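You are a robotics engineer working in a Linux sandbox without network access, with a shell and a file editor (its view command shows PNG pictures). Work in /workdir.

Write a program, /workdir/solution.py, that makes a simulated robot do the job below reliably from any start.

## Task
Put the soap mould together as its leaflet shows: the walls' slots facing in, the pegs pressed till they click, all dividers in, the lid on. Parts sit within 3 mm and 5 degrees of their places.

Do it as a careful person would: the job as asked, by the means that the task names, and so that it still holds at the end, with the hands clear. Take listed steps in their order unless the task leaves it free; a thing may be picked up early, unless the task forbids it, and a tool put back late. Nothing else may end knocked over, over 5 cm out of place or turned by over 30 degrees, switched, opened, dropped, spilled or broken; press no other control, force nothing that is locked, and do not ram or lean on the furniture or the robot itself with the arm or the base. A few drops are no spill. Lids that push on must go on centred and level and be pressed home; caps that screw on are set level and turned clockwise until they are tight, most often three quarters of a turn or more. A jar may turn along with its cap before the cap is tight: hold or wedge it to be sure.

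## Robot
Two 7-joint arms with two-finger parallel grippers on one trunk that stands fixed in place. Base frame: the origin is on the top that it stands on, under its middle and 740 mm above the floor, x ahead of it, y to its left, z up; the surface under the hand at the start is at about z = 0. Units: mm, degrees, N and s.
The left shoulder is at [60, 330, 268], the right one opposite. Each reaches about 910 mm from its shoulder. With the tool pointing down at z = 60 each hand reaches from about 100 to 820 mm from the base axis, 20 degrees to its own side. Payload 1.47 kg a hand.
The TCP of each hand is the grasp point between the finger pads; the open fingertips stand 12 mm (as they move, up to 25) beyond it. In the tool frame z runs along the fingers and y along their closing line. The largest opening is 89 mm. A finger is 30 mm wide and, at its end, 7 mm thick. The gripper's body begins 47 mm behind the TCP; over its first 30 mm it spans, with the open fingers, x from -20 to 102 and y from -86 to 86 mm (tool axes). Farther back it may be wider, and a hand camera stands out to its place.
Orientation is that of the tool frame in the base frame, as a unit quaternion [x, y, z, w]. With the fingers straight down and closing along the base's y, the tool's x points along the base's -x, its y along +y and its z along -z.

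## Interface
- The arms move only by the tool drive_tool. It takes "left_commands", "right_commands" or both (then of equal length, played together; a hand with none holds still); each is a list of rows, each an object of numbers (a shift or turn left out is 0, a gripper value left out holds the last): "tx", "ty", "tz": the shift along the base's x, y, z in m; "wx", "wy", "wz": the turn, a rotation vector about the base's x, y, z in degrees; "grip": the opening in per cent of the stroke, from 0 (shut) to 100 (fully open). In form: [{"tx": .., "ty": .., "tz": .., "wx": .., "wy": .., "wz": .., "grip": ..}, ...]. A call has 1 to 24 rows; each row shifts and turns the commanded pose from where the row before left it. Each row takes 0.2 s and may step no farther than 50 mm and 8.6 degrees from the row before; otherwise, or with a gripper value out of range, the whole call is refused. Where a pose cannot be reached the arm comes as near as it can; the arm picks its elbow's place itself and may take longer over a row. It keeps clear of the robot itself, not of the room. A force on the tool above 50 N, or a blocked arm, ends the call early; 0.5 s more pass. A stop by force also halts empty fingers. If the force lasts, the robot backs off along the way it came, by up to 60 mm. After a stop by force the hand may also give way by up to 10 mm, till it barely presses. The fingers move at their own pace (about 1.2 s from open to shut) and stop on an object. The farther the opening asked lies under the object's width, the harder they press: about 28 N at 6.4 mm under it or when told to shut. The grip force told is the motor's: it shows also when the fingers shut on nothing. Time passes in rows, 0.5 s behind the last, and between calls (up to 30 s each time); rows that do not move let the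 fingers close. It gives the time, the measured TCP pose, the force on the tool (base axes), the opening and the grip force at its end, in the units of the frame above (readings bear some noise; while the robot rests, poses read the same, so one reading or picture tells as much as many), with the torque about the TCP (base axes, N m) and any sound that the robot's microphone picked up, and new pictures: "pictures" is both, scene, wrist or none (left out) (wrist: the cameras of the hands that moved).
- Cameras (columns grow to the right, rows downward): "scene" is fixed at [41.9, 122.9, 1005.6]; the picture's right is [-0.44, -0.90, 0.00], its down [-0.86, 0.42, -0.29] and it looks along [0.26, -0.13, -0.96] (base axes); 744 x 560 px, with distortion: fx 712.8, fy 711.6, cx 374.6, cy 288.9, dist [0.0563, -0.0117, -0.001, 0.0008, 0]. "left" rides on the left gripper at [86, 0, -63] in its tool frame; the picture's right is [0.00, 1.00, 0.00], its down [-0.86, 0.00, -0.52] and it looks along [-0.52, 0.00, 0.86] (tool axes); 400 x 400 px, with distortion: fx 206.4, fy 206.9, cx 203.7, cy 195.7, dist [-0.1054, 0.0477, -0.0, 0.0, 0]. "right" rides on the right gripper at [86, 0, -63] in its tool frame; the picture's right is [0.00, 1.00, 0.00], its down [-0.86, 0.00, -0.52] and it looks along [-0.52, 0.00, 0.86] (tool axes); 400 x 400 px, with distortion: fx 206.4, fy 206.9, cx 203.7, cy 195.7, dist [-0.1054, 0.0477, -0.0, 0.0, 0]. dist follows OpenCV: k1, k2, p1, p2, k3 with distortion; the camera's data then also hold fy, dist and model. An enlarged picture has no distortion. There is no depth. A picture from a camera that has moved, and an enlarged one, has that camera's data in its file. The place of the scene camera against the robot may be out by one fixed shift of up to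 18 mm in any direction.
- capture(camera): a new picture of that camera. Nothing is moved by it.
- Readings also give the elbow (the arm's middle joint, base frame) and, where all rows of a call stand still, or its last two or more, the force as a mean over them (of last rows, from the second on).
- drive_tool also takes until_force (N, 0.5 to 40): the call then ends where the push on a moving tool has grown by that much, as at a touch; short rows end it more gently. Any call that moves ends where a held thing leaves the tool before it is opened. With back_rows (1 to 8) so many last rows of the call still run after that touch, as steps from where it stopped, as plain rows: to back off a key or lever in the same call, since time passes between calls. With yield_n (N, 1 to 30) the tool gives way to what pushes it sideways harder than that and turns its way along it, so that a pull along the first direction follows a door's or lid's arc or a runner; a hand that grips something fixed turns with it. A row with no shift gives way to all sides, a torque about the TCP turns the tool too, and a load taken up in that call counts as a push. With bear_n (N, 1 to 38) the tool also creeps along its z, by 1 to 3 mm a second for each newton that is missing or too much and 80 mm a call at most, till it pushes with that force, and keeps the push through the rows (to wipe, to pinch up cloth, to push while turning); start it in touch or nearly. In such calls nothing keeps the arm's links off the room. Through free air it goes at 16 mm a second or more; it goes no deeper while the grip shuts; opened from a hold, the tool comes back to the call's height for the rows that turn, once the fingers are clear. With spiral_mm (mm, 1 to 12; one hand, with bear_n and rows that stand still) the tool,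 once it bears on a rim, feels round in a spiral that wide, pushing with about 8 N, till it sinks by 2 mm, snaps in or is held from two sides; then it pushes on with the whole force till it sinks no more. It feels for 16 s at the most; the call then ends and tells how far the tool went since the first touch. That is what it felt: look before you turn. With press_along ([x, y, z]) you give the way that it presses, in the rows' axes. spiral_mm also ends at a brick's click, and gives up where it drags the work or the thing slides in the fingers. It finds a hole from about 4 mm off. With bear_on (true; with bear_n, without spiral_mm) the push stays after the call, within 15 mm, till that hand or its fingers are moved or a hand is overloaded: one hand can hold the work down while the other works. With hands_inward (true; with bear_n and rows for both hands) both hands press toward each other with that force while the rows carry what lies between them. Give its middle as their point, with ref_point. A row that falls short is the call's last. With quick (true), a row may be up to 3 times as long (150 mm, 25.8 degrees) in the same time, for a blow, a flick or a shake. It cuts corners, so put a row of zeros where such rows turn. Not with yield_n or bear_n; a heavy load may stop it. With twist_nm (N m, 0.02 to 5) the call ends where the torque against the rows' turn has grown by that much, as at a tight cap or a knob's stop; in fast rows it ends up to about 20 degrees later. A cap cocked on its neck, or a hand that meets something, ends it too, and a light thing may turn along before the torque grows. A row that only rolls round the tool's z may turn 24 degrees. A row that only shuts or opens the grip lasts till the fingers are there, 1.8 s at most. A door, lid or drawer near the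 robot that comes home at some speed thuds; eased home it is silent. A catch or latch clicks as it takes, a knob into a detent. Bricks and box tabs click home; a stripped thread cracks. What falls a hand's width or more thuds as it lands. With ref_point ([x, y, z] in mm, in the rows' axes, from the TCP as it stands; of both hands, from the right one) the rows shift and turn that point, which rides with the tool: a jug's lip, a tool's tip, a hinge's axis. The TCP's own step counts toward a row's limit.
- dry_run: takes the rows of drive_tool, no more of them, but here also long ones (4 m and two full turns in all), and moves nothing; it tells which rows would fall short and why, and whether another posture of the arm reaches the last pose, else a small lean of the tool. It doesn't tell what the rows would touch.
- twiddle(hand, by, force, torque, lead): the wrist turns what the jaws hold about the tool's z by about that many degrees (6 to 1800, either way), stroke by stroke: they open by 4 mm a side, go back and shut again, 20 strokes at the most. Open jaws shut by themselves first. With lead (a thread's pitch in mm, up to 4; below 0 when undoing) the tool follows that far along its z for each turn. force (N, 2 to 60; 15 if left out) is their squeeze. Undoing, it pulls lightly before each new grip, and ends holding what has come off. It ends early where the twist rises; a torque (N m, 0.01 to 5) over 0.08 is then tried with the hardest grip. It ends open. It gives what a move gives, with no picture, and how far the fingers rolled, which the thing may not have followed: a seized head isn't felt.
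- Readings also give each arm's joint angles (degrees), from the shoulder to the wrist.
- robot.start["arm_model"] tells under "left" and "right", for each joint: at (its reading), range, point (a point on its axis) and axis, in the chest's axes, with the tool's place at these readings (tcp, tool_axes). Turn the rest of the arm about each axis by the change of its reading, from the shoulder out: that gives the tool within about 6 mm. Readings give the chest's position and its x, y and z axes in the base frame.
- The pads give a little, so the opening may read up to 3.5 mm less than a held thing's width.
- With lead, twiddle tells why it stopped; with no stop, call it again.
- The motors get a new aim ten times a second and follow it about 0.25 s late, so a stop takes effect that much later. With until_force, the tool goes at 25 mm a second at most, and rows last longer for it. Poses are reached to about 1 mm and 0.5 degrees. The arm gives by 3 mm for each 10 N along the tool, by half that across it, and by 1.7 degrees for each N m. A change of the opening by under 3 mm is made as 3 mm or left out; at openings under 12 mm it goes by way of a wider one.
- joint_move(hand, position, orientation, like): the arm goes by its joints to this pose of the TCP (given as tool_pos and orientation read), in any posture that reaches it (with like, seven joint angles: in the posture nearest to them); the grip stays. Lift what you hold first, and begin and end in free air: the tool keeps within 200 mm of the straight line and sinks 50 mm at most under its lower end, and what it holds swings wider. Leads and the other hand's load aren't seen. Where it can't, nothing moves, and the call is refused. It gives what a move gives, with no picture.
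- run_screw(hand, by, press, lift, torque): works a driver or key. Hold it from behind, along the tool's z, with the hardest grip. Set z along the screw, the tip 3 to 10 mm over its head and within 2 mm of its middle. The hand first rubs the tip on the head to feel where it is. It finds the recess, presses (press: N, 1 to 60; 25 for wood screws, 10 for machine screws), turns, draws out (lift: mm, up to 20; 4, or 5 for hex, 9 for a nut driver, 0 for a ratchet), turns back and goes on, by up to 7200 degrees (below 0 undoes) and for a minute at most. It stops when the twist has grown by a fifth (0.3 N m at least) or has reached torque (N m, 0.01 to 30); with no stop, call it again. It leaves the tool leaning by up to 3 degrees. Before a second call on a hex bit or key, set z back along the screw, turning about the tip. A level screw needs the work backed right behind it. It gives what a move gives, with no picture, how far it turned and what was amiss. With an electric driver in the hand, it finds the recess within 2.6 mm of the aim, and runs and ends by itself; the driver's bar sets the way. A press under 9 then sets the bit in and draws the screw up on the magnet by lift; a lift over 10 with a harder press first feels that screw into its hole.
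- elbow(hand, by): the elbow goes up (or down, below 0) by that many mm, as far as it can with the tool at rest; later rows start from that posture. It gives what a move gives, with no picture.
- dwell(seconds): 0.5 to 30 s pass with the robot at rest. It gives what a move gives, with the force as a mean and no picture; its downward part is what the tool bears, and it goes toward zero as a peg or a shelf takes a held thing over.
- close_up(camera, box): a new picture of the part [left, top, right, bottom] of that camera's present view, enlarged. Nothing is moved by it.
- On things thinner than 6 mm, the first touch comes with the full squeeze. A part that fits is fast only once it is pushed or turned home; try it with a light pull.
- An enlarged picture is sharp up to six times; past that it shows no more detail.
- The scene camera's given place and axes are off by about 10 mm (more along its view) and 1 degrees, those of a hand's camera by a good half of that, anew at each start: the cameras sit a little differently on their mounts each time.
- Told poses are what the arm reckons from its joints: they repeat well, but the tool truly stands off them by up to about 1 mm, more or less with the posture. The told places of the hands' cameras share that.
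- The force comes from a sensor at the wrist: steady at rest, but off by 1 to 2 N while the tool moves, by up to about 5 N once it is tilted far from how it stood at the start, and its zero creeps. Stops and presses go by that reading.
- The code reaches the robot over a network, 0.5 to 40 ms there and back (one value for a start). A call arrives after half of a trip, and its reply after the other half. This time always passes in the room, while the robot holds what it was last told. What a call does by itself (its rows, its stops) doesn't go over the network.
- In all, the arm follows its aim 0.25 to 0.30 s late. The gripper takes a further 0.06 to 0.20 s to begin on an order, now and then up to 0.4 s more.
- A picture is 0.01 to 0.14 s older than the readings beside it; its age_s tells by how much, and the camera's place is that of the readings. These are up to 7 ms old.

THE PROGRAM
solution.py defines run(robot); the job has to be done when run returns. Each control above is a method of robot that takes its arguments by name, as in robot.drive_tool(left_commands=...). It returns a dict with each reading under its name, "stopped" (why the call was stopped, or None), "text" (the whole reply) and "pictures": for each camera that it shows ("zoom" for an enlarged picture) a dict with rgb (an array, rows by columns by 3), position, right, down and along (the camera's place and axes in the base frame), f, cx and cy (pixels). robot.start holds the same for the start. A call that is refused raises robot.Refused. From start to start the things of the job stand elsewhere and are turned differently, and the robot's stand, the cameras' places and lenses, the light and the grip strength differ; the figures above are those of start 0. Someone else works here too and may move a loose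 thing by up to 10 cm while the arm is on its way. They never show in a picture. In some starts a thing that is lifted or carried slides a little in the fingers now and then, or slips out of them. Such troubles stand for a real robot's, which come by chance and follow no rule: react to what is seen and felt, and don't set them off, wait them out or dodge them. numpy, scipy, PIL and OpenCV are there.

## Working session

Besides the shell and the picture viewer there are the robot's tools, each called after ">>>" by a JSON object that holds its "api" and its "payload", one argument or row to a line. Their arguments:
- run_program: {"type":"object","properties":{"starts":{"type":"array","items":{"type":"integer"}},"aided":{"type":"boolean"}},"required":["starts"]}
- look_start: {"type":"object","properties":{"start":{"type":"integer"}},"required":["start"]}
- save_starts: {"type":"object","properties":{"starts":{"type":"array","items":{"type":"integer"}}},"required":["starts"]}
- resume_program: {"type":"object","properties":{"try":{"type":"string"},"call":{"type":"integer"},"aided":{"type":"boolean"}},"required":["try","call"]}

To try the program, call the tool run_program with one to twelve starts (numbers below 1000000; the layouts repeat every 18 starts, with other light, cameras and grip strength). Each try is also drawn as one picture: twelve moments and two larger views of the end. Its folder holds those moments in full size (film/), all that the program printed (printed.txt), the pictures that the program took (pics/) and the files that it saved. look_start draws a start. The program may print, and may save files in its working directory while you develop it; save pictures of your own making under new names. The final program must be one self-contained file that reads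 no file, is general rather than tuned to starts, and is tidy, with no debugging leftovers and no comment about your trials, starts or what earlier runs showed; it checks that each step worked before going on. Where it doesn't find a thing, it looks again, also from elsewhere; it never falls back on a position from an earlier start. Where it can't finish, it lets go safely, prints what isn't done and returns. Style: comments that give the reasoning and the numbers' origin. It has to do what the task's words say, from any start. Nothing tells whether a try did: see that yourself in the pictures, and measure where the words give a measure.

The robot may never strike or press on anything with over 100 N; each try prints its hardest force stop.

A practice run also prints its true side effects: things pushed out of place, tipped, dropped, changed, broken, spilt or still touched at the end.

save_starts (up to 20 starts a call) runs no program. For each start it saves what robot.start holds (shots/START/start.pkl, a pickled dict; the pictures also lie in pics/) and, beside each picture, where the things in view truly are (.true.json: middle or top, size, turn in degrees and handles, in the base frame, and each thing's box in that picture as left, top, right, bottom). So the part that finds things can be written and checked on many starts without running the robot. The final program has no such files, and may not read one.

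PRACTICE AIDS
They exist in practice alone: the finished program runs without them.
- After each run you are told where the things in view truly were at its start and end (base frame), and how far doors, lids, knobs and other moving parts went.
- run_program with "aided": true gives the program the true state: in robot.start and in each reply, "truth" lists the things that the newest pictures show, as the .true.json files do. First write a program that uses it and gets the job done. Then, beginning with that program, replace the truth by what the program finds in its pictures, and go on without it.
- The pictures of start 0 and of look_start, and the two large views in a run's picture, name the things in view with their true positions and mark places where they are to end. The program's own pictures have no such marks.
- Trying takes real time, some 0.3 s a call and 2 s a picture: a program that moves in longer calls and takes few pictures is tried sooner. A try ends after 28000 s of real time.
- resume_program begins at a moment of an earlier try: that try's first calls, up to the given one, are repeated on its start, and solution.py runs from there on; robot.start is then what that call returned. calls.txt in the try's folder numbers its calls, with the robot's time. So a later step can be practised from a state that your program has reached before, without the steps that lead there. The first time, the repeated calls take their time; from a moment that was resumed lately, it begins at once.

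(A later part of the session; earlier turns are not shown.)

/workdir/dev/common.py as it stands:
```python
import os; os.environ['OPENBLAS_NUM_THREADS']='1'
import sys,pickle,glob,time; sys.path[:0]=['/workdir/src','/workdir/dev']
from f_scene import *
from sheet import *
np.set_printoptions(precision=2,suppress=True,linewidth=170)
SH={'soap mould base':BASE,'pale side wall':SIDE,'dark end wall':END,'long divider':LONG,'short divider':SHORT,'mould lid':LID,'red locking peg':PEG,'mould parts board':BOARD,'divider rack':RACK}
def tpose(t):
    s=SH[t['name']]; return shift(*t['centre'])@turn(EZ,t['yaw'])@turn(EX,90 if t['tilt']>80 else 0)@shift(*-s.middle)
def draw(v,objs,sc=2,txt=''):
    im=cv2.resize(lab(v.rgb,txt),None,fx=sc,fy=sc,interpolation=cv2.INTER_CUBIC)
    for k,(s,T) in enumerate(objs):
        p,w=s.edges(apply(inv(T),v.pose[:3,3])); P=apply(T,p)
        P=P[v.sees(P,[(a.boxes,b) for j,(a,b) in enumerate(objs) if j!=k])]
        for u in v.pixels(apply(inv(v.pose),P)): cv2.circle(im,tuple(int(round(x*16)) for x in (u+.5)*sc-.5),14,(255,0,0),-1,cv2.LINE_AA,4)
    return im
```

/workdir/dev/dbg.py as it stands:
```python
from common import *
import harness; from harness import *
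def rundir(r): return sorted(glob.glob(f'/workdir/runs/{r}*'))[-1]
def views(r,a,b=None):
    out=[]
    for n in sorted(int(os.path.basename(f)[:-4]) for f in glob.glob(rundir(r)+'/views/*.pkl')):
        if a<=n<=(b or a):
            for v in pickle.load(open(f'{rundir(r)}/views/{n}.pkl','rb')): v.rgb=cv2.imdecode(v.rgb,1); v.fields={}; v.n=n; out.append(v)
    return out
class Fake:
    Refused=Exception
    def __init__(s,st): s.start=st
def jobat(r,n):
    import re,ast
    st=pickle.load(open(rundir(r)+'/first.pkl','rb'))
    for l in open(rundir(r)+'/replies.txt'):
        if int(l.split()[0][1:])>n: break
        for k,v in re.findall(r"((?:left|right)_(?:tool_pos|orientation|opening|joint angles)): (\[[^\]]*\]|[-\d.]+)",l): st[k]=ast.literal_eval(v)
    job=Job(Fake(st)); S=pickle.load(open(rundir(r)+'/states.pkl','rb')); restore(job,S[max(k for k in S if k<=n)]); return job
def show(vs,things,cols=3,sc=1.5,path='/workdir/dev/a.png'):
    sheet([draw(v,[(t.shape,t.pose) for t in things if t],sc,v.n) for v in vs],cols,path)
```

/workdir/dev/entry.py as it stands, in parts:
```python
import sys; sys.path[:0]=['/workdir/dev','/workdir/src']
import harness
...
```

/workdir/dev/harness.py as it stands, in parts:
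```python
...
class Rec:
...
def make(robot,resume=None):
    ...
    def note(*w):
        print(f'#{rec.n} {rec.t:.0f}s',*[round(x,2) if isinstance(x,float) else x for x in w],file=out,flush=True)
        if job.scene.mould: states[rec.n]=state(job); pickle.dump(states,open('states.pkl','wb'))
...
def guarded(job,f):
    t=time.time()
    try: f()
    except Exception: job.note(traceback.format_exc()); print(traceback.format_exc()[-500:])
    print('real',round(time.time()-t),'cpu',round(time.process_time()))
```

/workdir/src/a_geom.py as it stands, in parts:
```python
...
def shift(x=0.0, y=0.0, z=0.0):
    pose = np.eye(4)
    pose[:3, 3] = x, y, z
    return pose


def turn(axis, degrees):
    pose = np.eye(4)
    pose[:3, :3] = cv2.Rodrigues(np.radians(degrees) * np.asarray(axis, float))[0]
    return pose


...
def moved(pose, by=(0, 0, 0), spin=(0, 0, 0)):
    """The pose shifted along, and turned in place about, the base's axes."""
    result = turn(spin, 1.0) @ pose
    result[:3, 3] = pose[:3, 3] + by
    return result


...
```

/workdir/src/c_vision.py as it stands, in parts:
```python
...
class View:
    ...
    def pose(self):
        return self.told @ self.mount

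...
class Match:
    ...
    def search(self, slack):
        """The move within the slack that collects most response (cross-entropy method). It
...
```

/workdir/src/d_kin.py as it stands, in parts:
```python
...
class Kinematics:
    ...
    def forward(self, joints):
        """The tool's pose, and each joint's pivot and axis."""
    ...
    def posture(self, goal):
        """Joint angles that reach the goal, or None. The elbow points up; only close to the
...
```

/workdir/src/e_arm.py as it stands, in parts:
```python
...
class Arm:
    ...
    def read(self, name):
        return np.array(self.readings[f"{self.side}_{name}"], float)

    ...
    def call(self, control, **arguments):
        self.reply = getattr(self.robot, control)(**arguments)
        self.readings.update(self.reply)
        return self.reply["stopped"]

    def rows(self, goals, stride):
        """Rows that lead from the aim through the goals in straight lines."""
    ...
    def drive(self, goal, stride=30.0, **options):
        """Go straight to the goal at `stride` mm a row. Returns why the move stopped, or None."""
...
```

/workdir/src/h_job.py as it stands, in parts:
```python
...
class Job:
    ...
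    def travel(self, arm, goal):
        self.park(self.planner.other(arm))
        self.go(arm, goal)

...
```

```bash
cd /workdir && cut -c1-220 runs/012_start1/log.txt | grep -v "^  File\|^    " | awk 'NR<14 || NR>58'; echo; cat runs/012_start3/log.txt; tail -8 runs/012_start3/replies.txt | sed -E 's/left_tool_pos.*left_elbow//' | cut -c1-520
```

```text
#8 6s find mould 0.85 [356.35 123.03   6.19] 176.03
#16 23s calib left [ 3.32  5.19 -5.5 ] [0.04 0.02 0.03] [351.7 123.4] 176.01 0.43
#25 44s calib right [-0.37  3.24  3.52] [ 0.14  0.3  -0.23] [350.62 123.56] 175.99 0.16
#59 64s survey 24 24 leaflet0.55(637,108,133) rack0.47(374,397,10) board0.68(376,-181,18) lid0.75(458,-181,27) end0.68(332,-151,32) long0.77(363,398,23) end0.67(259,-151,31) side0.71(315,398,30) side0.83(567,130,5) short
#59 64s side wall
#59 64s   plan 0.6
#66 99s   inspect 0.72 [314.33 397.54  31.59] [-0.38  0.03  1.75] 0.5
#66 99s   plan 0.6
#66 99s   pick left lean 1 26.0 [ 0.    0.   44.92]
#71 103s   hover 0.89 [-0.55 -0.28  0.33] [-0.18 -0.01 -0.01]
#75 107s   down [-0.37 -0.11 -0.55] [-0.13 -0.13 -0.02] False
#76 108s   grip 12.0 12 [-0.4 -0.2  0.2] 25.3
#80 111s   load 0.76 0.76 145 [ 0.18 -0.39 -0.79] [-0.02  0.34  0.01]
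#237 244s end wall
#237 244s   plan 1.0
#247 250s   inspect 0.73 [ 331.04 -150.36   32.  ] [-0.09  0.09 -0.54] 0.2
#247 250s   plan 1.0
#247 250s   pick right lean 0 26.0 [ 0.    0.   44.92]
#250 252s   hover 0.81 [-0.    0.19 -0.21] [ 0.16 -0.16 -0.04]
#254 256s   down [-0.35 -0.02 -0.15] [ 0.09 -0.09  0.01] False
#255 258s   grip 12.0 12 [0.2 0.4 0.4] 24.6
#259 260s   load 0.77 0.77 174 [-0.02  0.72 -0.03] [ 0.14 -0.08 -0.06]
#268 265s   load 0.78 0.78 271 [ 0.18 -0.72 -0.08] [ 0.22 -0.05  0.11]
#268 265s   mould 0.76 1092 [-0.39 -0.53 -0.61] [ 0.1  -0.1   0.13]
#275 266s   load 0.78 0.78 208 [-0.24 -0.1   0.37] [-0.01 -0.05 -0.02]
#275 266s   mould 0.76 931 [ 0.11  0.18 -1.01] [ 0.13 -0.09  0.1 ]
#277 272s   lower [ 0.43  0.3  21.85] [ 0.03 -0.11 -0.08] [-0.2  0.6 -0.5] []
#278 273s   lower [0.13 0.1  9.95] [ 0.03 -0.11 -0.08] [-0.2  0.4 -0.6] []
#279 291s   lower [-0.57 -0.2  -5.65] [-0.06 -0.35  0.49] [0.5 0.4 0.3] ['the right tool went since the first touch: [-1.3, -0.9, -5.6]', 'stopped in row 4 (right hand): it sank and bears again, or is held from two sides
#285 294s   mould 0.76 963 [-0.25 -2.16 -0.85] [-0.2  -0.3   1.14]
#285 294s   check 0.8 244 [0.49 0.88 0.28] [-0.16 -0.23 -0.62]
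#285 294s peg
#285 294s   plan 1.9
#289 306s   inspect 0.93 [ 291.05 -268.16   36.37] [-0.41 -0.01 -1.44] 1.9
#289 306s   plan 1.9
#289 306s   pick right lean 2 30.0 [ 0.    0.   55.99]
#292 310s   hover 0.94 [-0.27 -0.36 -0.05] [ 0.02  0.01 -0.06]
#296 314s   down [ 0.03 -0.35 -0.29] [-0.01  0.28  0.  ] False
#297 315s   grip 15.9 16.0 [0.1 0.6 0.2] 22.8
#300 318s   load 0.74 0.76 57 [-0.95 -0.01  0.24] [-0.   -0.07  0.  ]
#310 321s   load 0.8 0.79 145 [ 0.97 -0.13  0.81] [ 0.47  3.48 -0.01]
#310 321s   mould 0.79 1371 [ 0.12 -0.03  0.06] [ 0.12 -0.05  0.19]
#317 323s   load 0.82 0.82 91 [ 0.43  0.49 -0.4 ] [ 0.13  0.43 -0.02]
#317 323s   mould 0.76 882 [-0.15  0.3   0.31] [ 0.14 -0.19 -0.07]
#319 327s   lower [ 0.56  0.08 12.5 ] [0.14 0.14 0.18] [ 0.5  0.1 -0.4] []
#320 329s   lower [0.66 0.38 6.8 ] [0.02 0.14 0.18] [-0.3 -1.4  3.2] []
#321 330s   press 10.0 [0.76 0.58 4.4 ] [0.02 0.14 0.18] [-1.1 -3.9  8.9] []
#322 331s   press 20.0 [ 1.86  0.78 -3.  ] [ 0.02 -0.2   0.06] [-1.6 -7.3 17.3] ['heard: snap']
#323 333s   press 30.0 [ 1.96  0.88 -8.  ] [-0.2   0.03  0.06] [ -1.9 -13.6  31.7] []
#324 334s   press 38.0 [ 1.96  0.98 -8.1 ] [-0.31  0.15  0.05] [ -2.5 -16.6  38.1] []
#326 337s TROUBLE the right hand did not get through: None
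#363 363s survey 24 14 leaflet0.55(637,108,133) rack0.55(374,397,9) board0.74(376,-181,18) lid0.75(458,-181,27) long0.77(362,398,23) short0.90(489,396,23) short0.88(446,396,23) short0.80(405,398,23) peg0.72(170,-287,8) p
#363 363s peg
#363 363s   plan 3.0
#367 384s   inspect 0.85 [ 425.98 -341.66    8.62] [-0.8   0.49 -0.3 ] 90.3
#367 384s   plan 2.9
#367 384s   pick right lean 0 30.0 [  0.   -18.99  18.  ]
#370 388s   hover 0.9 [-0.15 -0.41 -0.19] [-0.04 -0.05  0.04]
#374 392s   down [-0.1   0.2  -0.43] [-0.01  0.02 -0.07] False
#375 394s   grip 15.6 16.0 [0.  0.3 0.4] 25.0
#378 396s   load 0.7 0.7 52 [-0.13  0.43  0.56] [-0.01  0.58 -0.03]
#384 404s   load 0.67 0.67 97 [ 0.32 -0.36 -0.62] [ 0.01 -0.53  0.09]
#384 404s   pass 0.87 [0.61 0.47 0.45] [ 0.01 -0.    0.  ]
#386 407s   in [-0.31  0.6  -0.13] [-0.04  0.05 -0.19] None
#387 408s   grip 15.6 16.0 [-0.3 -0.3  0.3] 26.5
#397 416s   load 0.87 0.86 78 [-0.52 -0.68  0.34] [-0.08  1.31  0.01]
#397 416s   mould 0.72 1023 [-0.87  0.46 -0.42] [-0.82 -0.21  0.06]
#404 420s   load 0.89 0.89 99 [ 0.42 -0.16 -0.22] [-0.02  0.15  0.01]
#404 420s   mould 0.69 940 [-0.14  0.28  0.08] [-0.82 -0.24  0.22]
#406 424s   lower [ 0.01  0.14 12.64] [-0.1   0.17  0.13] [-0.3  0.  -0.3] []
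#407 425s   lower [0.51 0.04 8.74] [0.01 0.17 0.13] [-1.6  0.3  3.7] []
#408 426s   press 10.0 [ 0.81 -0.06  5.64] [0.01 0.06 0.13] [-1.7  1.2  8.2] []
#409 428s   press 20.0 [ 2.91 -0.66  2.44] [-0.11 -0.4   0.14] [-2.4  2.4 16.6] []
#410 429s   press 30.0 [  2.91  -0.26 -12.26] [-0.11 -0.29  0.02] [-3.9  2.  17.7] ['heard: snap']
#411 430s   press 38.0 [  3.31  -0.36 -14.36] [ 0.34 -0.52  0.36] [-13.8   5.9  39. ] []
#413 434s TROUBLE the left hand did not get through: None
#455 456s survey 30 14 leaflet0.54(635,102,133) rack0.61(374,396,10) board0.73(375,-181,17) lid0.72(458,-181,25) long0.78(362,394,28) short0.83(403,398,28) short0.88(446,397,28) short0.79(489,396,29) peg0.77(337,-321,9) 
#455 456s peg
#455 456s   plan 2.8
#459 476s   inspect 0.82 [ 336.5  -321.08    8.71] [-0.33  0.37 -0.46] 90.3
#459 476s   plan 2.7
#459 476s   pick right lean 0 25.0 [  0.   -18.99  18.  ]
#462 480s   hover 0.89 [ 0.83 -0.21 -0.2 ] [-0.03 -0.07  0.06]
#466 484s   down [-0.58  0.08 -0.21] [-0.01  0.25 -0.01] False
#467 485s   grip 15.6 16.0 [-0.1  0.   0.4] 24.9
#470 487s   load 0.69 0.7 56 [-0.47  0.29  0.51] [-0.01  0.76  0.01]
#474 491s TROUBLE the right arm cannot get there: it found no way there; nothing moved

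#8 7s find mould 0.86 [318.88  98.86  14.7 ] -9.89
#16 26s calib left [-1.84  2.25  4.53] [-0.56 -1.   -0.14] [320.7  111.47] -9.99 0.18
#24 35s TROUBLE the right arm cannot get there: it found no way there; nothing moved
#25 35s TROUBLE the right arm cannot get there: it found no way there; nothing moved
#26 35s TROUBLE the right arm cannot get there: it found no way there; nothing moved
#9 joint_move [('hand', 'left')] 'time: 11.1\n: [-24.9, 359.1, 552.2]\nright_tool_pos: [189.9, -580.1, 320.1]\nright_orientation: [0.939, -0.343, -0.001, 0.001]\nright_ft_force: [0.1, 0.0, -0.2]\nright_wrist_torque: [0.0, 0.02, -0.01]\nright_opening: 88.8\nright_gripper_force: 0.1\nright_joint angles: [-64.3, -39.0, 1.4, 135.5, 0.6, 83.4, -23.2]\nright_elbow: [-0.9, -200.1, 529.1]\nchest position: [0.0, -0.0, 268.0]\nchest axes: [[1.0, 0.0, 0.0], [0.0, 1.0, 0.0], [0.0, 0.0, 1.0]]'
#11 joint_move [('hand', 'left')] 'time: 15.1\n: [-16.9, 417.0, 541.9]\nright_tool_pos: [189.9, -580.1, 320.1]\nright_orientation: [0.939, -0.343, -0.001, 0.001]\nright_ft_force: [0.2, 0.0, -0.1]\nright_wrist_torque: [0.0, 0.02, -0.01]\nright_opening: 88.8\nright_gripper_force: 0.0\nright_joint angles: [-64.3, -39.0, 1.4, 135.5, 0.6, 83.4, -23.2]\nright_elbow: [-0.9, -200.1, 529.1]\nchest position: [0.0, -0.0, 268.0]\nchest axes: [[1.0, 0.0, 0.0], [0.0, 1.0, 0.0], [0.0, 0.0, 1.0]]'
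#13 joint_move [('hand', 'left')] 'time: 21.8\n: [-29.9, 404.0, 542.0]\nright_tool_pos: [189.9, -580.1, 320.1]\nright_orientation: [0.939, -0.343, -0.001, 0.001]\nright_ft_force: [0.0, 0.1, -0.2]\nright_wrist_torque: [-0.02, 0.01, 0.0]\nright_opening: 88.8\nright_gripper_force: 0.0\nright_joint angles: [-64.3, -39.0, 1.4, 135.5, 0.6, 83.4, -23.2]\nright_elbow: [-0.9, -200.1, 529.1]\nchest position: [0.0, -0.0, 268.0]\nchest axes: [[1.0, 0.0, 0.0], [0.0, 1.0, 0.0], [0.0, 0.0, 1.0]]'
#15 joint_move [('hand', 'left')] 'time: 25.6\n: [17.1, 408.1, 551.8]\nright_tool_pos: [189.9, -580.1, 320.1]\nright_orientation: [0.939, -0.343, -0.001, 0.001]\nright_ft_force: [0.0, 0.2, 0.0]\nright_wrist_torque: [-0.03, 0.0, 0.0]\nright_opening: 88.8\nright_gripper_force: 0.0\nright_joint angles: [-64.3, -39.0, 1.4, 135.5, 0.6, 83.4, -23.2]\nright_elbow: [-0.9, -200.1, 529.1]\nchest position: [0.0, -0.0, 268.0]\nchest axes: [[1.0, 0.0, 0.0], [0.0, 1.0, 0.0], [0.0, 0.0, 1.0]]'
#17 joint_move [('hand', 'left')] 'time: 29.1\n: [-1.0, 199.9, 528.9]\nright_tool_pos: [189.9, -580.1, 320.1]\nright_orientation: [0.939, -0.343, -0.001, 0.002]\nright_ft_force: [0.2, 0.0, 0.1]\nright_wrist_torque: [0.0, 0.03, -0.01]\nright_opening: 88.8\nright_gripper_force: 0.1\nright_joint angles: [-64.3, -39.0, 1.4, 135.5, 0.6, 83.4, -23.2]\nright_elbow: [-0.9, -200.1, 529.1]\nchest position: [0.0, -0.0, 268.0]\nchest axes: [[1.0, 0.0, 0.0], [0.0, 1.0, 0.0], [0.0, 0.0, 1.0]]'
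#19 joint_move [('hand', 'right')] 'time: 31.3\n: [-1.1, 201.0, 528.8]\nright_tool_pos: [444.4, -288.0, 304.7]\nright_orientation: [0.996, 0.085, 0.0, 0.0]\nright_ft_force: [-0.1, 0.1, -0.2]\nright_wrist_torque: [-0.02, -0.01, -0.01]\nright_opening: 88.8\nright_gripper_force: 0.1\nright_joint angles: [5.1, -18.0, 1.0, 122.6, 0.3, 75.4, -3.8]\nright_elbow: [20.1, -332.9, 563.1]\nchest position: [0.0, -0.0, 268.0]\nchest axes: [[1.0, 0.0001, 0.0], [-0.0001, 1.0, 0.0], [0.0, 0.0, 1.0]]'
#21 joint_move [('hand', 'right')] 'time: 32.8\n: [-1.1, 201.0, 528.8]\nright_tool_pos: [392.7, -43.1, 281.8]\nright_orientation: [0.955, 0.298, 0.002, -0.001]\nright_ft_force: [0.2, 0.1, 0.0]\nright_wrist_torque: [-0.01, 0.03, -0.01]\nright_opening: 88.8\nright_gripper_force: 0.1\nright_joint angles: [38.9, -7.6, 1.8, 116.4, 0.3, 71.0, 5.9]\nright_elbow: [68.8, -319.9, 564.9]\nchest position: [0.0, -0.0, 268.0]\nchest axes: [[1.0, 0.0001, 0.0], [-0.0001, 1.0, 0.0], [0.0, 0.0, 1.0]]'
#23 joint_move [('hand', 'right')] 'time: 34.7\n: [-1.1, 201.0, 528.8]\nright_tool_pos: [307.8, 62.9, 267.0]\nright_orientation: [0.917, 0.398, 0.0, -0.001]\nright_ft_force: [0.3, -0.1, 0.0]\nright_wrist_torque: [0.01, 0.06, 0.0]\nright_opening: 88.8\nright_gripper_force: 0.0\nright_joint angles: [46.2, -2.4, 11.2, 113.1, 0.6, 69.2, 10.3]\nright_elbow: [80.1, -294.9, 563.2]\nchest position: [0.0, -0.0, 268.0]\nchest axes: [[1.0, 0.0, 0.0], [0.0, 1.0, 0.0], [0.0, 0.0, 1.0]]'
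```

```bash
cd /workdir && cut -c1-330 runs/012_start1/log.txt | awk 'NR==4 || (NR>=14 && NR<=58)' | grep -v "plan\|load\|hover\|down\|grip"; cat > dev/rp.py <<'E'
import sys,re,glob
r=sorted(glob.glob(f'/workdir/runs/{sys.argv[1]}*'))[-1]; side=sys.argv[2]; a,b=int(sys.argv[3]),int(sys.argv[4])
for l in open(r+'/replies.txt'):
    n=int(l.split()[0][1:])
    if a<=n<=b:
        g=lambda k:(re.search(side+'_'+k+r': (\[[^\]]*\]|[-\d.]+)',l) or [0,''])[1]
        ex=[x for x in l.strip()[:-1].split('\\n')[1:] if not x.startswith(('left_','right_','chest','left joints','right joints'))]
        print(l[:l.index(']')+1].replace('drive_tool','d').replace("('press_along', [0, 0, -1]",''),(re.search(r'time: ([\d.]+)',l) or [0,''])[1],g('tool_pos'),'F',g('ft_force'),'o',g('opening'),g('joint angles') if len(sys.argv)>5 else '',[x[:90] for x in ex])
E
python dev/rp.py 012_start1 right 318 327; python dev/rp.py 012_start1 left 405 414;  python dev/rp.py 012_start1 right 468 474 j; python dev/rp.py 012_start1 right 378 382 j
```

```text
#59 64s survey 24 24 leaflet0.55(637,108,133) rack0.47(374,397,10) board0.68(376,-181,18) lid0.75(458,-181,27) end0.68(332,-151,32) long0.77(363,398,23) end0.67(259,-151,31) side0.71(315,398,30) side0.83(567,130,5) short0.89(447,396,23) short0.88(489,396,23) short0.80(405,398,23) peg0.72(427,-342,9) peg0.78(338,-322,9) peg0.71(1
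#87 113s   mould 0.78 676 [-0.23  0.74  1.01] [-0.09 -0.36  0.06]
#94 115s   mould 0.73 624 [-0.27 -0.07  1.05] [ 0.15 -0.27 -0.01]
#96 119s   lower [ 0.6  -0.11 -0.61] [ 0.2  -0.02  0.08] [0.  0.  0.4] []
#102 121s   mould 0.79 913 [-0.11 -0.58  0.42] [-0.04 -0.25 -0.01]
#102 121s   check 0.82 213 [ 0.17  0.02 -0.79] [-0.07  0.2   0.16]
#102 121s side wall
#112 128s   inspect 0.88 [566.93 127.84   4.63] [ 0.4  -2.11 -0.66] 69.5
#112 128s TROUBLE the fingers have no room to take it
#152 151s survey 30 23 leaflet0.52(636,103,133) rack0.58(375,397,9) board0.69(375,-180,17) lid0.73(458,-181,25) long0.78(362,394,28) side0.64(265,396,34) end0.67(331,-150,33) end0.65(260,-151,33) short0.83(403,394,27) short0.89(446,397,28) short0.79(490,395,28) peg0.77(337,-321,9) peg0.82(291,-268,38) peg0.70(170,-287,9) peg0.77
#152 151s side wall
#161 183s   inspect 0.68 [264.46 398.74  32.76] [-0.57  2.35 -1.48] 0.3
#161 183s   pick left lean 0 26.0 [ 0.    0.   44.92]
#182 200s   mould 0.71 835 [0.14 0.56 0.53] [ 0.16 -0.35 -0.14]
#189 202s   mould 0.74 606 [-0.34 -0.49  0.87] [ 0.35 -0.06  0.03]
#191 205s   lower [0.23 0.12 0.56] [ 0.03 -0.2  -0.06] [-0.5 -0.1  0.5] []
#197 208s   mould 0.77 976 [-0.11  0.01  0.88] [ 0.27 -0.19  0.01]
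#197 208s   check 0.82 192 [0.19 0.01 0.4 ] [ 0.04 -0.   -0.15]
#197 208s end wall
#203 214s   inspect 0.75 [ 260.06 -150.38   32.74] [ 0.54  0.38 -0.44] 0.3
#203 214s   pick right lean 0 26.0 [ 0.    0.   44.92]
#223 232s   mould 0.72 872 [-0.58  0.68  0.15] [ 0.14  0.08 -0.05]
#228 234s   mould 0.71 800 [-0.06 -0.05 -0.13] [0.17 0.03 0.02]
#231 242s   lower [ 0.04  0.43 -0.11] [-0.29  0.14  0.16] [0.3 0.7 0.3] []
#237 244s   mould 0.73 967 [ 0.06  0.08 -0.13] [-0.01 -0.11 -0.11]
#237 244s   check 0.85 252 [-0.75 -0.21 -0.58] [-0.06  0.66  0.14]
#318 d [] 324.9 [230.8, 100.0, 86.0] F [0.0, -0.1, 0.0] o 15.9  []
#319 d [('until_force', 3.5)] 327.3 [231.0, 100.4, 72.5] F [0.5, 0.1, -0.4] o 15.9  ['stopped in row 9 (right hand): the force on the tool changed by as much as was asked; the ']
#320 d [('bear_n', 7.0),  328.6 [231.1, 100.7, 66.8] F [-0.3, -1.4, 3.2] o 15.9  []
#321 d [('bear_n', 10.0),  330.0 [231.2, 100.9, 64.4] F [-1.1, -3.9, 8.9] o 15.9  []
#322 d [('bear_n', 20.0),  331.3 [232.3, 101.1, 57.0] F [-1.6, -7.3, 17.3] o 15.9  ['heard: snap']
#323 d [('bear_n', 30.0),  332.7 [232.4, 101.2, 52.0] F [-1.9, -13.6, 31.7] o 15.9  []
#324 d [('bear_n', 38.0),  334.0 [232.4, 101.3, 51.9] F [-2.5, -16.6, 38.1] o 15.9  []
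#325 d [] 335.8 [232.1, 99.7, 52.1] F [0.2, -0.1, 0.2] o 21.6  []
#326 d [] 337.4 [226.2, 99.7, 98.6] F [0.2, 0.0, 0.1] o 21.6  []
#327 d [] 338.9 [222.1, 99.3, 163.5] F [0.1, -0.1, 0.0] o 21.6  []
#405 d [] 421.2 [466.9, 143.7, 92.7] F [-0.3, -0.3, -0.3] o 15.6  []
#406 d [('until_force', 3.5)] 423.6 [466.9, 143.3, 78.9] F [-0.3, 0.0, -0.3] o 15.6  ['stopped in row 9 (left hand): the force on the tool changed by as much as was asked; the c']
#407 d [('bear_n', 7.0),  425.0 [467.4, 143.2, 75.0] F [-1.6, 0.3, 3.7] o 15.6  []
#408 d [('bear_n', 10.0),  426.3 [467.7, 143.1, 71.9] F [-1.7, 1.2, 8.2] o 15.6  []
#409 d [('bear_n', 20.0),  427.7 [469.8, 142.5, 68.7] F [-2.4, 2.4, 16.6] o 15.9  []
#410 d [('bear_n', 30.0),  429.0 [469.8, 142.9, 54.0] F [-3.9, 2.0, 17.7] o 15.6  ['heard: snap']
#411 d [('bear_n', 38.0),  430.4 [470.2, 142.8, 51.9] F [-13.8, 5.9, 39.0] o 15.6  []
#412 d [] 432.7 [468.9, 143.5, 51.9] F [-0.2, -0.1, -0.1] o 21.6  []
#413 d [] 434.2 [467.5, 143.5, 98.0] F [-0.3, -0.3, -0.4] o 21.6  []
#414 d [] 435.8 [468.8, 144.3, 163.0] F [-0.2, -0.2, -0.3] o 21.6  []
#468 d [] 486.2 [343.5, -323.5, 62.1] F [-0.3, -0.1, 0.3] o 15.6 [0.7, -16.9, 0.8, 166.2, 0.1, 30.5, 22.2] []
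#469 d [] 487.4 [343.1, -323.3, 115.4] F [-0.4, -0.1, 0.1] o 15.6 [0.8, -27.5, 0.8, 163.1, 0.2, 44.3, 22.0] []
#471 d [] 489.2 [343.2, -323.3, 115.0] F [-0.2, -0.1, 0.4] o 15.6 [0.8, -27.5, 0.8, 163.1, 0.2, 44.2, 22.0] []
#473 joint_move [('hand', 'right')] 490.6 [313.4, -290.9, 126.7] F [-0.8, -1.0, 0.1] o 15.6 [-6.2, -40.1, 0.4, 170.8, 28.4, 49.4, 47.0] []
#379 d [] 398.1 [430.4, -346.0, 115.0] F [0.1, 0.0, 0.0] o 15.6 [-3.3, -8.7, 1.0, 147.0, -0.2, 41.4, 39.1] []
#380 joint_move [('hand', 'right')] 399.8 [330.4, -258.0, 158.9] F [-0.8, -0.6, -0.3] o 15.6 [-17.0, -24.1, -0.1, 158.9, 46.3, 69.6, 46.4] []
#381 joint_move [('hand', 'left')] 402.8 [330.5, -258.1, 158.8] F [-0.8, -0.6, -0.2] o 15.6 [-16.9, -24.0, -0.1, 158.9, 46.2, 69.6, 46.4] []
#382 d [] 403.8 [330.5, -258.0, 158.9] F [-0.8, -0.5, -0.1] o 15.6 [-16.9, -24.1, -0.1, 158.9, 46.2, 69.5, 46.4] []
```

View /workdir/runs/012_start1/film.png

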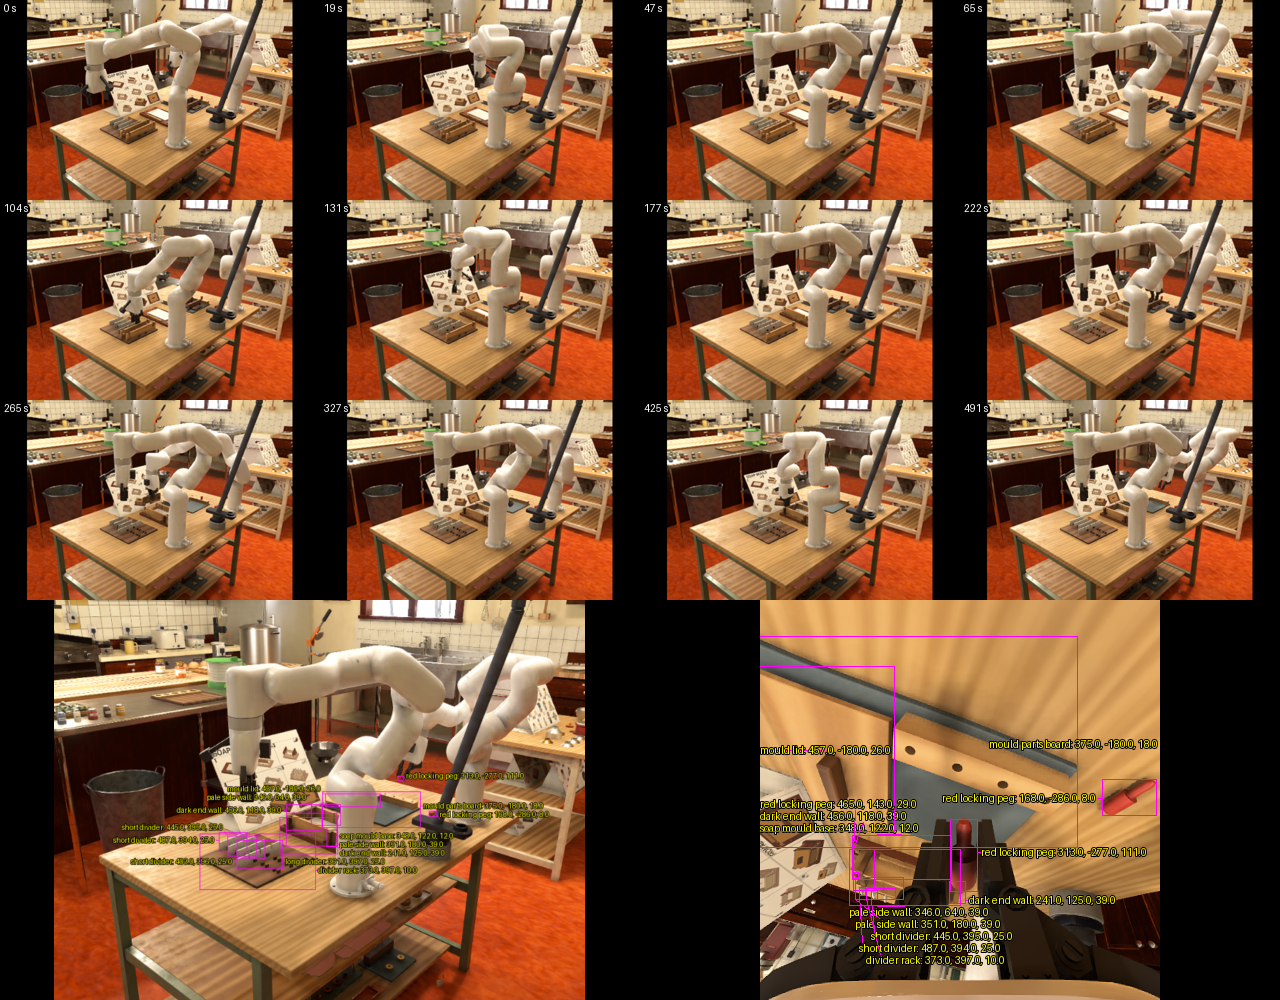

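```bash
cd /workdir && python - <<'E'
import pickle,glob,numpy as np
np.set_printoptions(precision=2,suppress=True,linewidth=200)
seen=set()
for f in sorted(glob.glob('shots/*/start.pkl'),key=lambda f:int(f.split('/')[1])):
    s=pickle.load(open(f,'rb')); p=s['pictures']['scene']; print(f.split('/')[1],np.round(p['position']),np.array(p['along']))
print(s['arm_model']['right']['range'])
E
ls runs/012_start3/film
```

```text
0 [  42.  123. 1006.] [ 0.26 -0.13 -0.96]
1 [-731. 1380.  780.] [ 0.62 -0.7  -0.37]
2 [ 65. 926. 338.] [ 0.33 -0.91 -0.26]
3 [  56.  -27. 1022.] [ 0.26  0.11 -0.96]
4 [-344. -679. 1097.] [ 0.5   0.42 -0.75]
5 [  88. -911.  538.] [ 0.35  0.81 -0.48]
6 [  65. -844.  542.] [ 0.4   0.76 -0.52]
7 [  34.   70. 1035.] [ 0.32 -0.02 -0.95]
8 [  81.  -93. 1022.] [ 0.2   0.21 -0.96]
9 [  96.  -16. 1099.] [ 0.23  0.02 -0.97]
10 [  45.  -17. 1111.] [ 0.27  0.11 -0.96]
11 [ -40. -778.  512.] [ 0.52  0.7  -0.49]
12 [-31.  73. 991.] [ 0.37 -0.09 -0.93]
13 [ -41. -133. 1004.] [ 0.4   0.11 -0.91]
14 [  56.  -63. 1061.] [ 0.26  0.1  -0.96]
15 [  39. -734.  616.] [ 0.36  0.66 -0.66]
16 [-80.  13. 761.] [ 0.47  0.08 -0.88]
17 [ -34. -779.  519.] [ 0.5   0.71 -0.5 ]
[[-175.0, 175.0], [-116.0, 118.0], [-175.0, 175.0], [-3.0, 181.0], [-175.0, 175.0], [-95.0, 178.0], [-175.0, 175.0]]
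00_0s.png
01_7s.png
02_7s.png
03_15s.png
04_15s.png
05_22s.png
06_22s.png
07_29s.png
08_29s.png
09_35s.png
10_35s.png
11_35s.png
```

View /workdir/runs/012_start3/film.png

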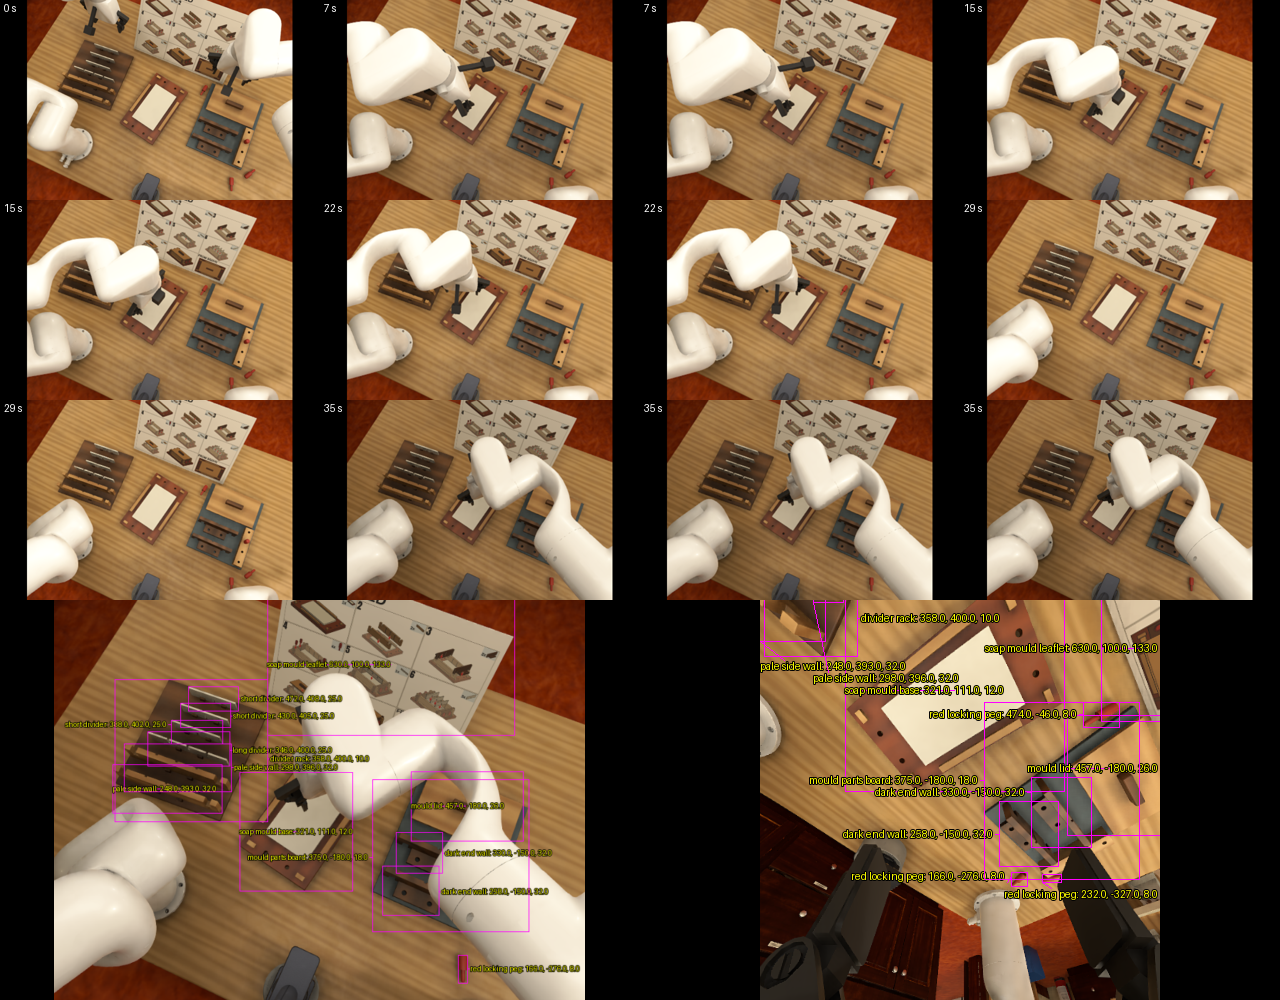

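```bash
cd /workdir && cat > solution.py <<'E'
import sys; sys.path[:0]=['/workdir/dev','/workdir/src']
import harness
from h_job import *
def run(robot):
    job=harness.make(robot); note=job.note
    def f():
        for arm in job.arms[::-1]:
            s=-arm.sign
            home=shift(330,-40*s,250)@turn(EZ,40*s)@DOWN
            job.travel(arm,home)
            for z in (250,100):
                for x in (130,170,210):
                    for y in (0,80,160,240):
                        g=moved(home,np.array([x,y*s,z])-home[:3,3])
                        t=robot.dry_run(**{f"{arm.side}_commands":arm.rows([g],25.)})['text']
                        note(arm.side,x,y*s,z,repr(t[:330]))
            for p in ((189,143,250),(200,60,250),(230,143,250),(189,143,100)):
                g=moved(home,np.array(p)*(1,s,1)-home[:3,3]); j=arm.model.posture(g)
                try:
                    arm.call("joint_move",hand=arm.side,position=g[:3,3].tolist(),orientation=Rotation.from_matrix(g[:3,:3]).as_quat().tolist(),like=j.tolist()); arm.aim=g
                    note('ok',p,j,arm.read('joint angles')); job.travel(arm,home)
                except robot.Refused as e:
                    note('refused',p,j,e); r=arm.drive(g); note('  drive',r,arm.pose[:3,3],arm.read('joint angles'),extra(arm)); job.travel(arm,home)
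    harness.guarded(job,f)
E
```

```text
(no output)
```

>>> {"api": "run_program", "payload": {
  "starts": [3],
  "aided": true
}}

```text
start 3: the program ran to its end; ended at 44 s after 70 calls; force stops 0; side effects: none; picture: runs/013_start3/film.png
truly, at the start (base frame, mm): soap mould base middle [321.0, 111.0, 12.0], turned 170.0 degrees; pale side wall middle [248.0, 393.0, 32.0], turned -86.0 degrees; pale side wall middle [298.0, 396.0, 32.0], turned -86.0 degrees; long divider middle [346.0, 400.0, 25.0], turned -86.0 degrees; short divider middle [388.0, 402.0, 25.0], turned -86.0 degrees; short divider middle [430.0, 405.0, 25.0], turned -86.0 degrees; short divider middle [472.0, 408.0, 25.0], turned -86.0 degrees; dark end wall middle [258.0, -150.0, 32.0], turned -90.0 degrees; dark end wall middle [330.0, -150.0, 32.0], turned -90.0 degrees; mould lid middle [457.0, -180.0, 26.0], turned -90.0 degrees; red locking peg middle [166.0, -276.0, 8.0], turned -161.0 degrees; red locking peg middle [232.0, -327.0, 8.0], turned -120.0 degrees; red locking peg middle [332.0, -268.0, 38.0], turned -90.0 degrees; red locking peg middle [474.0, -46.0, 8.0], turned 81.0 degrees; divider rack middle [358.0, 400.0, 10.0], turned -86.0 degrees; mould parts board middle [375.0, -180.0, 18.0], turned -90.0 degrees
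truly, at the end (base frame, mm): soap mould base middle [321.0, 111.0, 12.0], turned 170.0 degrees; pale side wall middle [248.0, 393.0, 32.0], turned -86.0 degrees; pale side wall middle [298.0, 396.0, 32.0], turned -86.0 degrees; long divider middle [346.0, 400.0, 25.0], turned -86.0 degrees; short divider middle [388.0, 402.0, 25.0], turned -86.0 degrees; short divider middle [430.0, 405.0, 25.0], turned -86.0 degrees; short divider middle [472.0, 408.0, 25.0], turned -86.0 degrees; dark end wall middle [258.0, -150.0, 32.0], turned -90.0 degrees; dark end wall middle [330.0, -150.0, 32.0], turned -90.0 degrees; mould lid middle [457.0, -180.0, 26.0], turned -90.0 degrees; red locking peg middle [166.0, -276.0, 8.0], turned -161.0 degrees; red locking peg middle [232.0, -327.0, 8.0], turned -120.0 degrees; red locking peg middle [332.0, -268.0, 38.0], turned -90.0 degrees; red locking peg middle [474.0, -46.0, 8.0], turned 81.0 degrees; mould parts board middle [375.0, -180.0, 18.0], turned -90.0 degrees; soap mould leaflet middle [630.0, 100.0, 133.0], turned -90.0 degrees
real 41 cpu 1
```

```bash
cd /workdir && grep -c "every row is in reach" runs/013_start3/log.txt; grep -v "every row is in reach'" runs/013_start3/log.txt | cut -c1-330 | head -40
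```

```text
28
#2 7s right 130 160 250 'right hand would fall short: row 10, 11, 12 (row 10: the arm would meet the other arm; short by 13.0 mm and 0.0 degrees; no clear posture reaches the last pose from here)'
#2 7s right 130 240 250 'right hand would fall short: row 10, 11, 12, 13, 14 (row 10: the arm would meet the other arm; short by 20.0 mm and 0.0 degrees; no clear posture reaches the last pose from here)'
#2 7s right 170 160 250 'right hand would fall short: row 10, 11 (row 10: the arm would meet the other arm; short by 10.0 mm and 0.0 degrees; no clear posture reaches the last pose from here; it does with the tool turned by [23.0, 19.0, 0.0] degrees about the base axes)'
#2 7s right 170 240 250 'right hand would fall short: row 10, 11, 12, 13 (row 10: the arm would meet the other arm; short by 22.0 mm and 0.0 degrees; no clear posture reaches the last pose from here)'
#2 7s right 210 160 250 'right hand would fall short: row 10 (row 10: the arm would meet the other arm; short by 7.0 mm and 0.0 degrees; no clear posture reaches the last pose from here; it does with the tool turned by [11.0, 10.0, 0.0] degrees about the base axes)'
#2 7s right 210 240 250 'right hand would fall short: row 11, 12, 13 (row 11: the arm would meet the other arm; short by 18.0 mm and 0.0 degrees; no clear posture reaches the last pose from here)'
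#2 7s right 130 160 100 'right hand would fall short: row 13 (row 13: the arm would meet the other arm; short by 15.0 mm and 0.0 degrees; no clear posture reaches the last pose from here; it does with the tool turned by [11.0, 10.0, 0.0] degrees about the base axes)'
#2 7s right 130 240 100 'right hand would fall short: row 13, 14, 15, 16 (row 13: the arm would meet the other arm; short by 22.0 mm and 0.0 degrees; no clear posture reaches the last pose from here)'
#2 7s right 170 240 100 'right hand would fall short: row 13, 14, 15 (row 13: the arm would meet the other arm; short by 21.0 mm and 0.0 degrees; no clear posture reaches the last pose from here; it does with the tool turned by [23.0, 19.0, 0.0] degrees about the base axes)'
#2 7s right 210 240 100 'right hand would fall short: row 14 (row 14: the arm would meet the other arm; short by 24.0 mm and 0.0 degrees; no clear posture reaches the last pose from here; it does with the tool turned by [11.0, 10.0, 0.0] degrees about the base axes)'
#3 7s refused (189, 143, 250) [ 74.75   3.11   0.   109.63   0.    67.24  34.74] it found no way there; nothing moved
#4 10s   drive None [193.3 138.1 250.1] [ 55.8   2.7  18.7 110.2  -1.1  67.4  34.8] ['right hand out of reach, approached as far as the arm can: row 8 (row 8: the arm would meet the other arm; short by 7.0 mm and 0.0 degrees)']
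#6 13s ok (200, 60, 250) [ 70.26 -11.36   0.   125.43   0.    65.9   30.25] [ 67.7 -11.5   2.4 125.6   0.5  65.7  29.8]
#8 16s ok (230, 143, 250) [ 70.24   5.44   0.   106.8    0.    67.74  30.23] [ 68.4   5.5   2.  106.7  -0.3  67.8  30.4]
#10 19s ok (189, 143, 100) [ 74.75  13.83   0.   122.29  -0.    43.87  34.74] [ 72.7  14.    2.2 122.2  -0.9  43.9  35.5]
#13 27s left 130 -160 250 'left hand would fall short: row 10, 11, 12 (row 10: the arm would meet the other arm; short by 13.0 mm and 0.0 degrees; no clear posture reaches the last pose from here)'
#13 27s left 130 -240 250 'left hand would fall short: row 10, 11, 12, 13, 14 (row 10: the arm would meet the other arm; short by 20.0 mm and 0.0 degrees; no clear posture reaches the last pose from here)'
#13 27s left 170 -160 250 'left hand would fall short: row 10, 11 (row 10: the arm would meet the other arm; short by 10.0 mm and 0.0 degrees; no clear posture reaches the last pose from here; it does with the tool turned by [-23.0, 19.0, 0.0] degrees about the base axes)'
#13 27s left 170 -240 250 'left hand would fall short: row 10, 11, 12, 13 (row 10: the arm would meet the other arm; short by 22.0 mm and 0.0 degrees; no clear posture reaches the last pose from here)'
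#13 27s left 210 -160 250 'left hand would fall short: row 10 (row 10: the arm would meet the other arm; short by 7.0 mm and 0.0 degrees; no clear posture reaches the last pose from here; it does with the tool turned by [-15.0, -1.0, 0.0] degrees about the base axes)'
#13 27s left 210 -240 250 'left hand would fall short: row 11, 12, 13 (row 11: the arm would meet the other arm; short by 19.0 mm and 0.0 degrees; no clear posture reaches the last pose from here)'
#13 27s left 130 -160 100 'left hand would fall short: row 13 (row 13: the arm would meet the other arm; short by 15.0 mm and 0.0 degrees; no clear posture reaches the last pose from here; it does with the tool turned by [-10.0, -11.0, 0.0] degrees about the base axes)'
#13 27s left 130 -240 100 'left hand would fall short: row 13, 14, 15, 16 (row 13: the arm would meet the other arm; short by 22.0 mm and 0.0 degrees; no clear posture reaches the last pose from here)'
#13 27s left 170 -240 100 'left hand would fall short: row 13, 14, 15 (row 13: the arm would meet the other arm; short by 21.0 mm and 0.0 degrees; no clear posture reaches the last pose from here; it does with the tool turned by [-30.0, -3.0, 0.0] degrees about the base axes)'
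#13 27s left 210 -240 100 'left hand would fall short: row 14 (row 14: the arm would meet the other arm; short by 24.0 mm and 0.0 degrees; no clear posture reaches the last pose from here; it does with the tool turned by [-15.0, -1.0, 0.0] degrees about the base axes)'
#14 27s refused (189, 143, 250) [ 74.74   3.13   0.   109.6   -0.    67.26  34.75] it found no way there; nothing moved
#15 30s   drive None [ 193.  -138.1  249.9] [ 56.    2.7  18.6 110.3  -1.   67.3  34.9] ['left hand out of reach, approached as far as the arm can: row 8 (row 8: the arm would meet the other arm; short by 7.0 mm and 0.0 degrees)']
#17 34s ok (200, 60, 250) [ 70.25 -11.35   0.   125.4   -0.01  65.92  30.26] [ 67.2 -11.4   2.7 125.5   0.6  65.9  29.6]
#19 38s ok (230, 143, 250) [ 70.23   5.46   0.   106.77  -0.    67.75  30.24] [ 67.2   5.4   3.  106.9  -0.3  67.7  30.3]
#21 42s ok (189, 143, 100) [ 74.74  13.84   0.   122.27  -0.    43.88  34.75] [ 72.9  13.7   1.8 122.4  -0.7  43.8  35.1]
```

```bash
cd /workdir/dev && cat > t12.py <<'E'
from dbg import *
j=Job(Fake(pickle.load(open(rundir('013')+'/first.pkl','rb')))); L,R=j.arms
def chain(a,q):
    T,P,_=a.model.forward(np.array(q,float)); return T,P
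T,P=chain(L,[-64.4,-38.9,1.2,135.4,1,83.6,-23.6]); print(P,T[:3,3])
def pts(P): return np.vstack([np.linspace(a,b,8) for a,b in zip(P,P[1:])])
home=shift(330,-40,250)@turn(EZ,40)@DOWN
for x,y,z,row,n in ((130,160,250,10,12),(130,240,250,10,14),(170,160,250,10,11),(170,240,250,10,13),(210,160,250,10,10),(210,240,250,11,13),(130,160,100,13,13),(130,240,100,13,16),(170,240,100,13,15),(210,240,100,14,14)):
    out=[]
    for r in (row-1,row):
        g=moved(home,(np.array([x,y,z])-home[:3,3])*r/n); _,Q=chain(R,R.model.posture(g))
        out.append(round(np.linalg.norm(pts(Q[3:])[:,None]-pts(P)[None],axis=2).min()))
    print(x,y,z,out)
for p in ((382,600,330),(400,580,330)):
    q=L.model.posture(shift(*p)@DOWN); print(q, chain(L,q)[1][3])
E
python t12.py
```

```text
[[ 60.07 329.99 268.  ]
 [ 60.07 329.99 268.  ]
 [-19.46 164.   496.01]
 [ -0.85 200.39 528.92]
 [155.63 512.43 567.04]
 [155.63 512.43 567.04]
 [189.69 580.1  469.9 ]] [190.13 579.51 320.1 ]
130 160 250 [206, 184]
130 240 250 [210, 188]
170 160 250 [216, 194]
170 240 250 [220, 201]
210 160 250 [228, 209]
210 240 250 [230, 214]
130 160 100 [189, 175]
130 240 100 [187, 170]
170 240 100 [197, 179]
210 240 100 [193, 176]
[-39.99 -11.52   0.   112.44  -0.01  79.06 -39.98] [ 54.58 325.4  565.55]
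[-36.34 -11.18   0.   112.1   -0.01  79.06 -36.33] [ 55.72 326.8  565.58]
```

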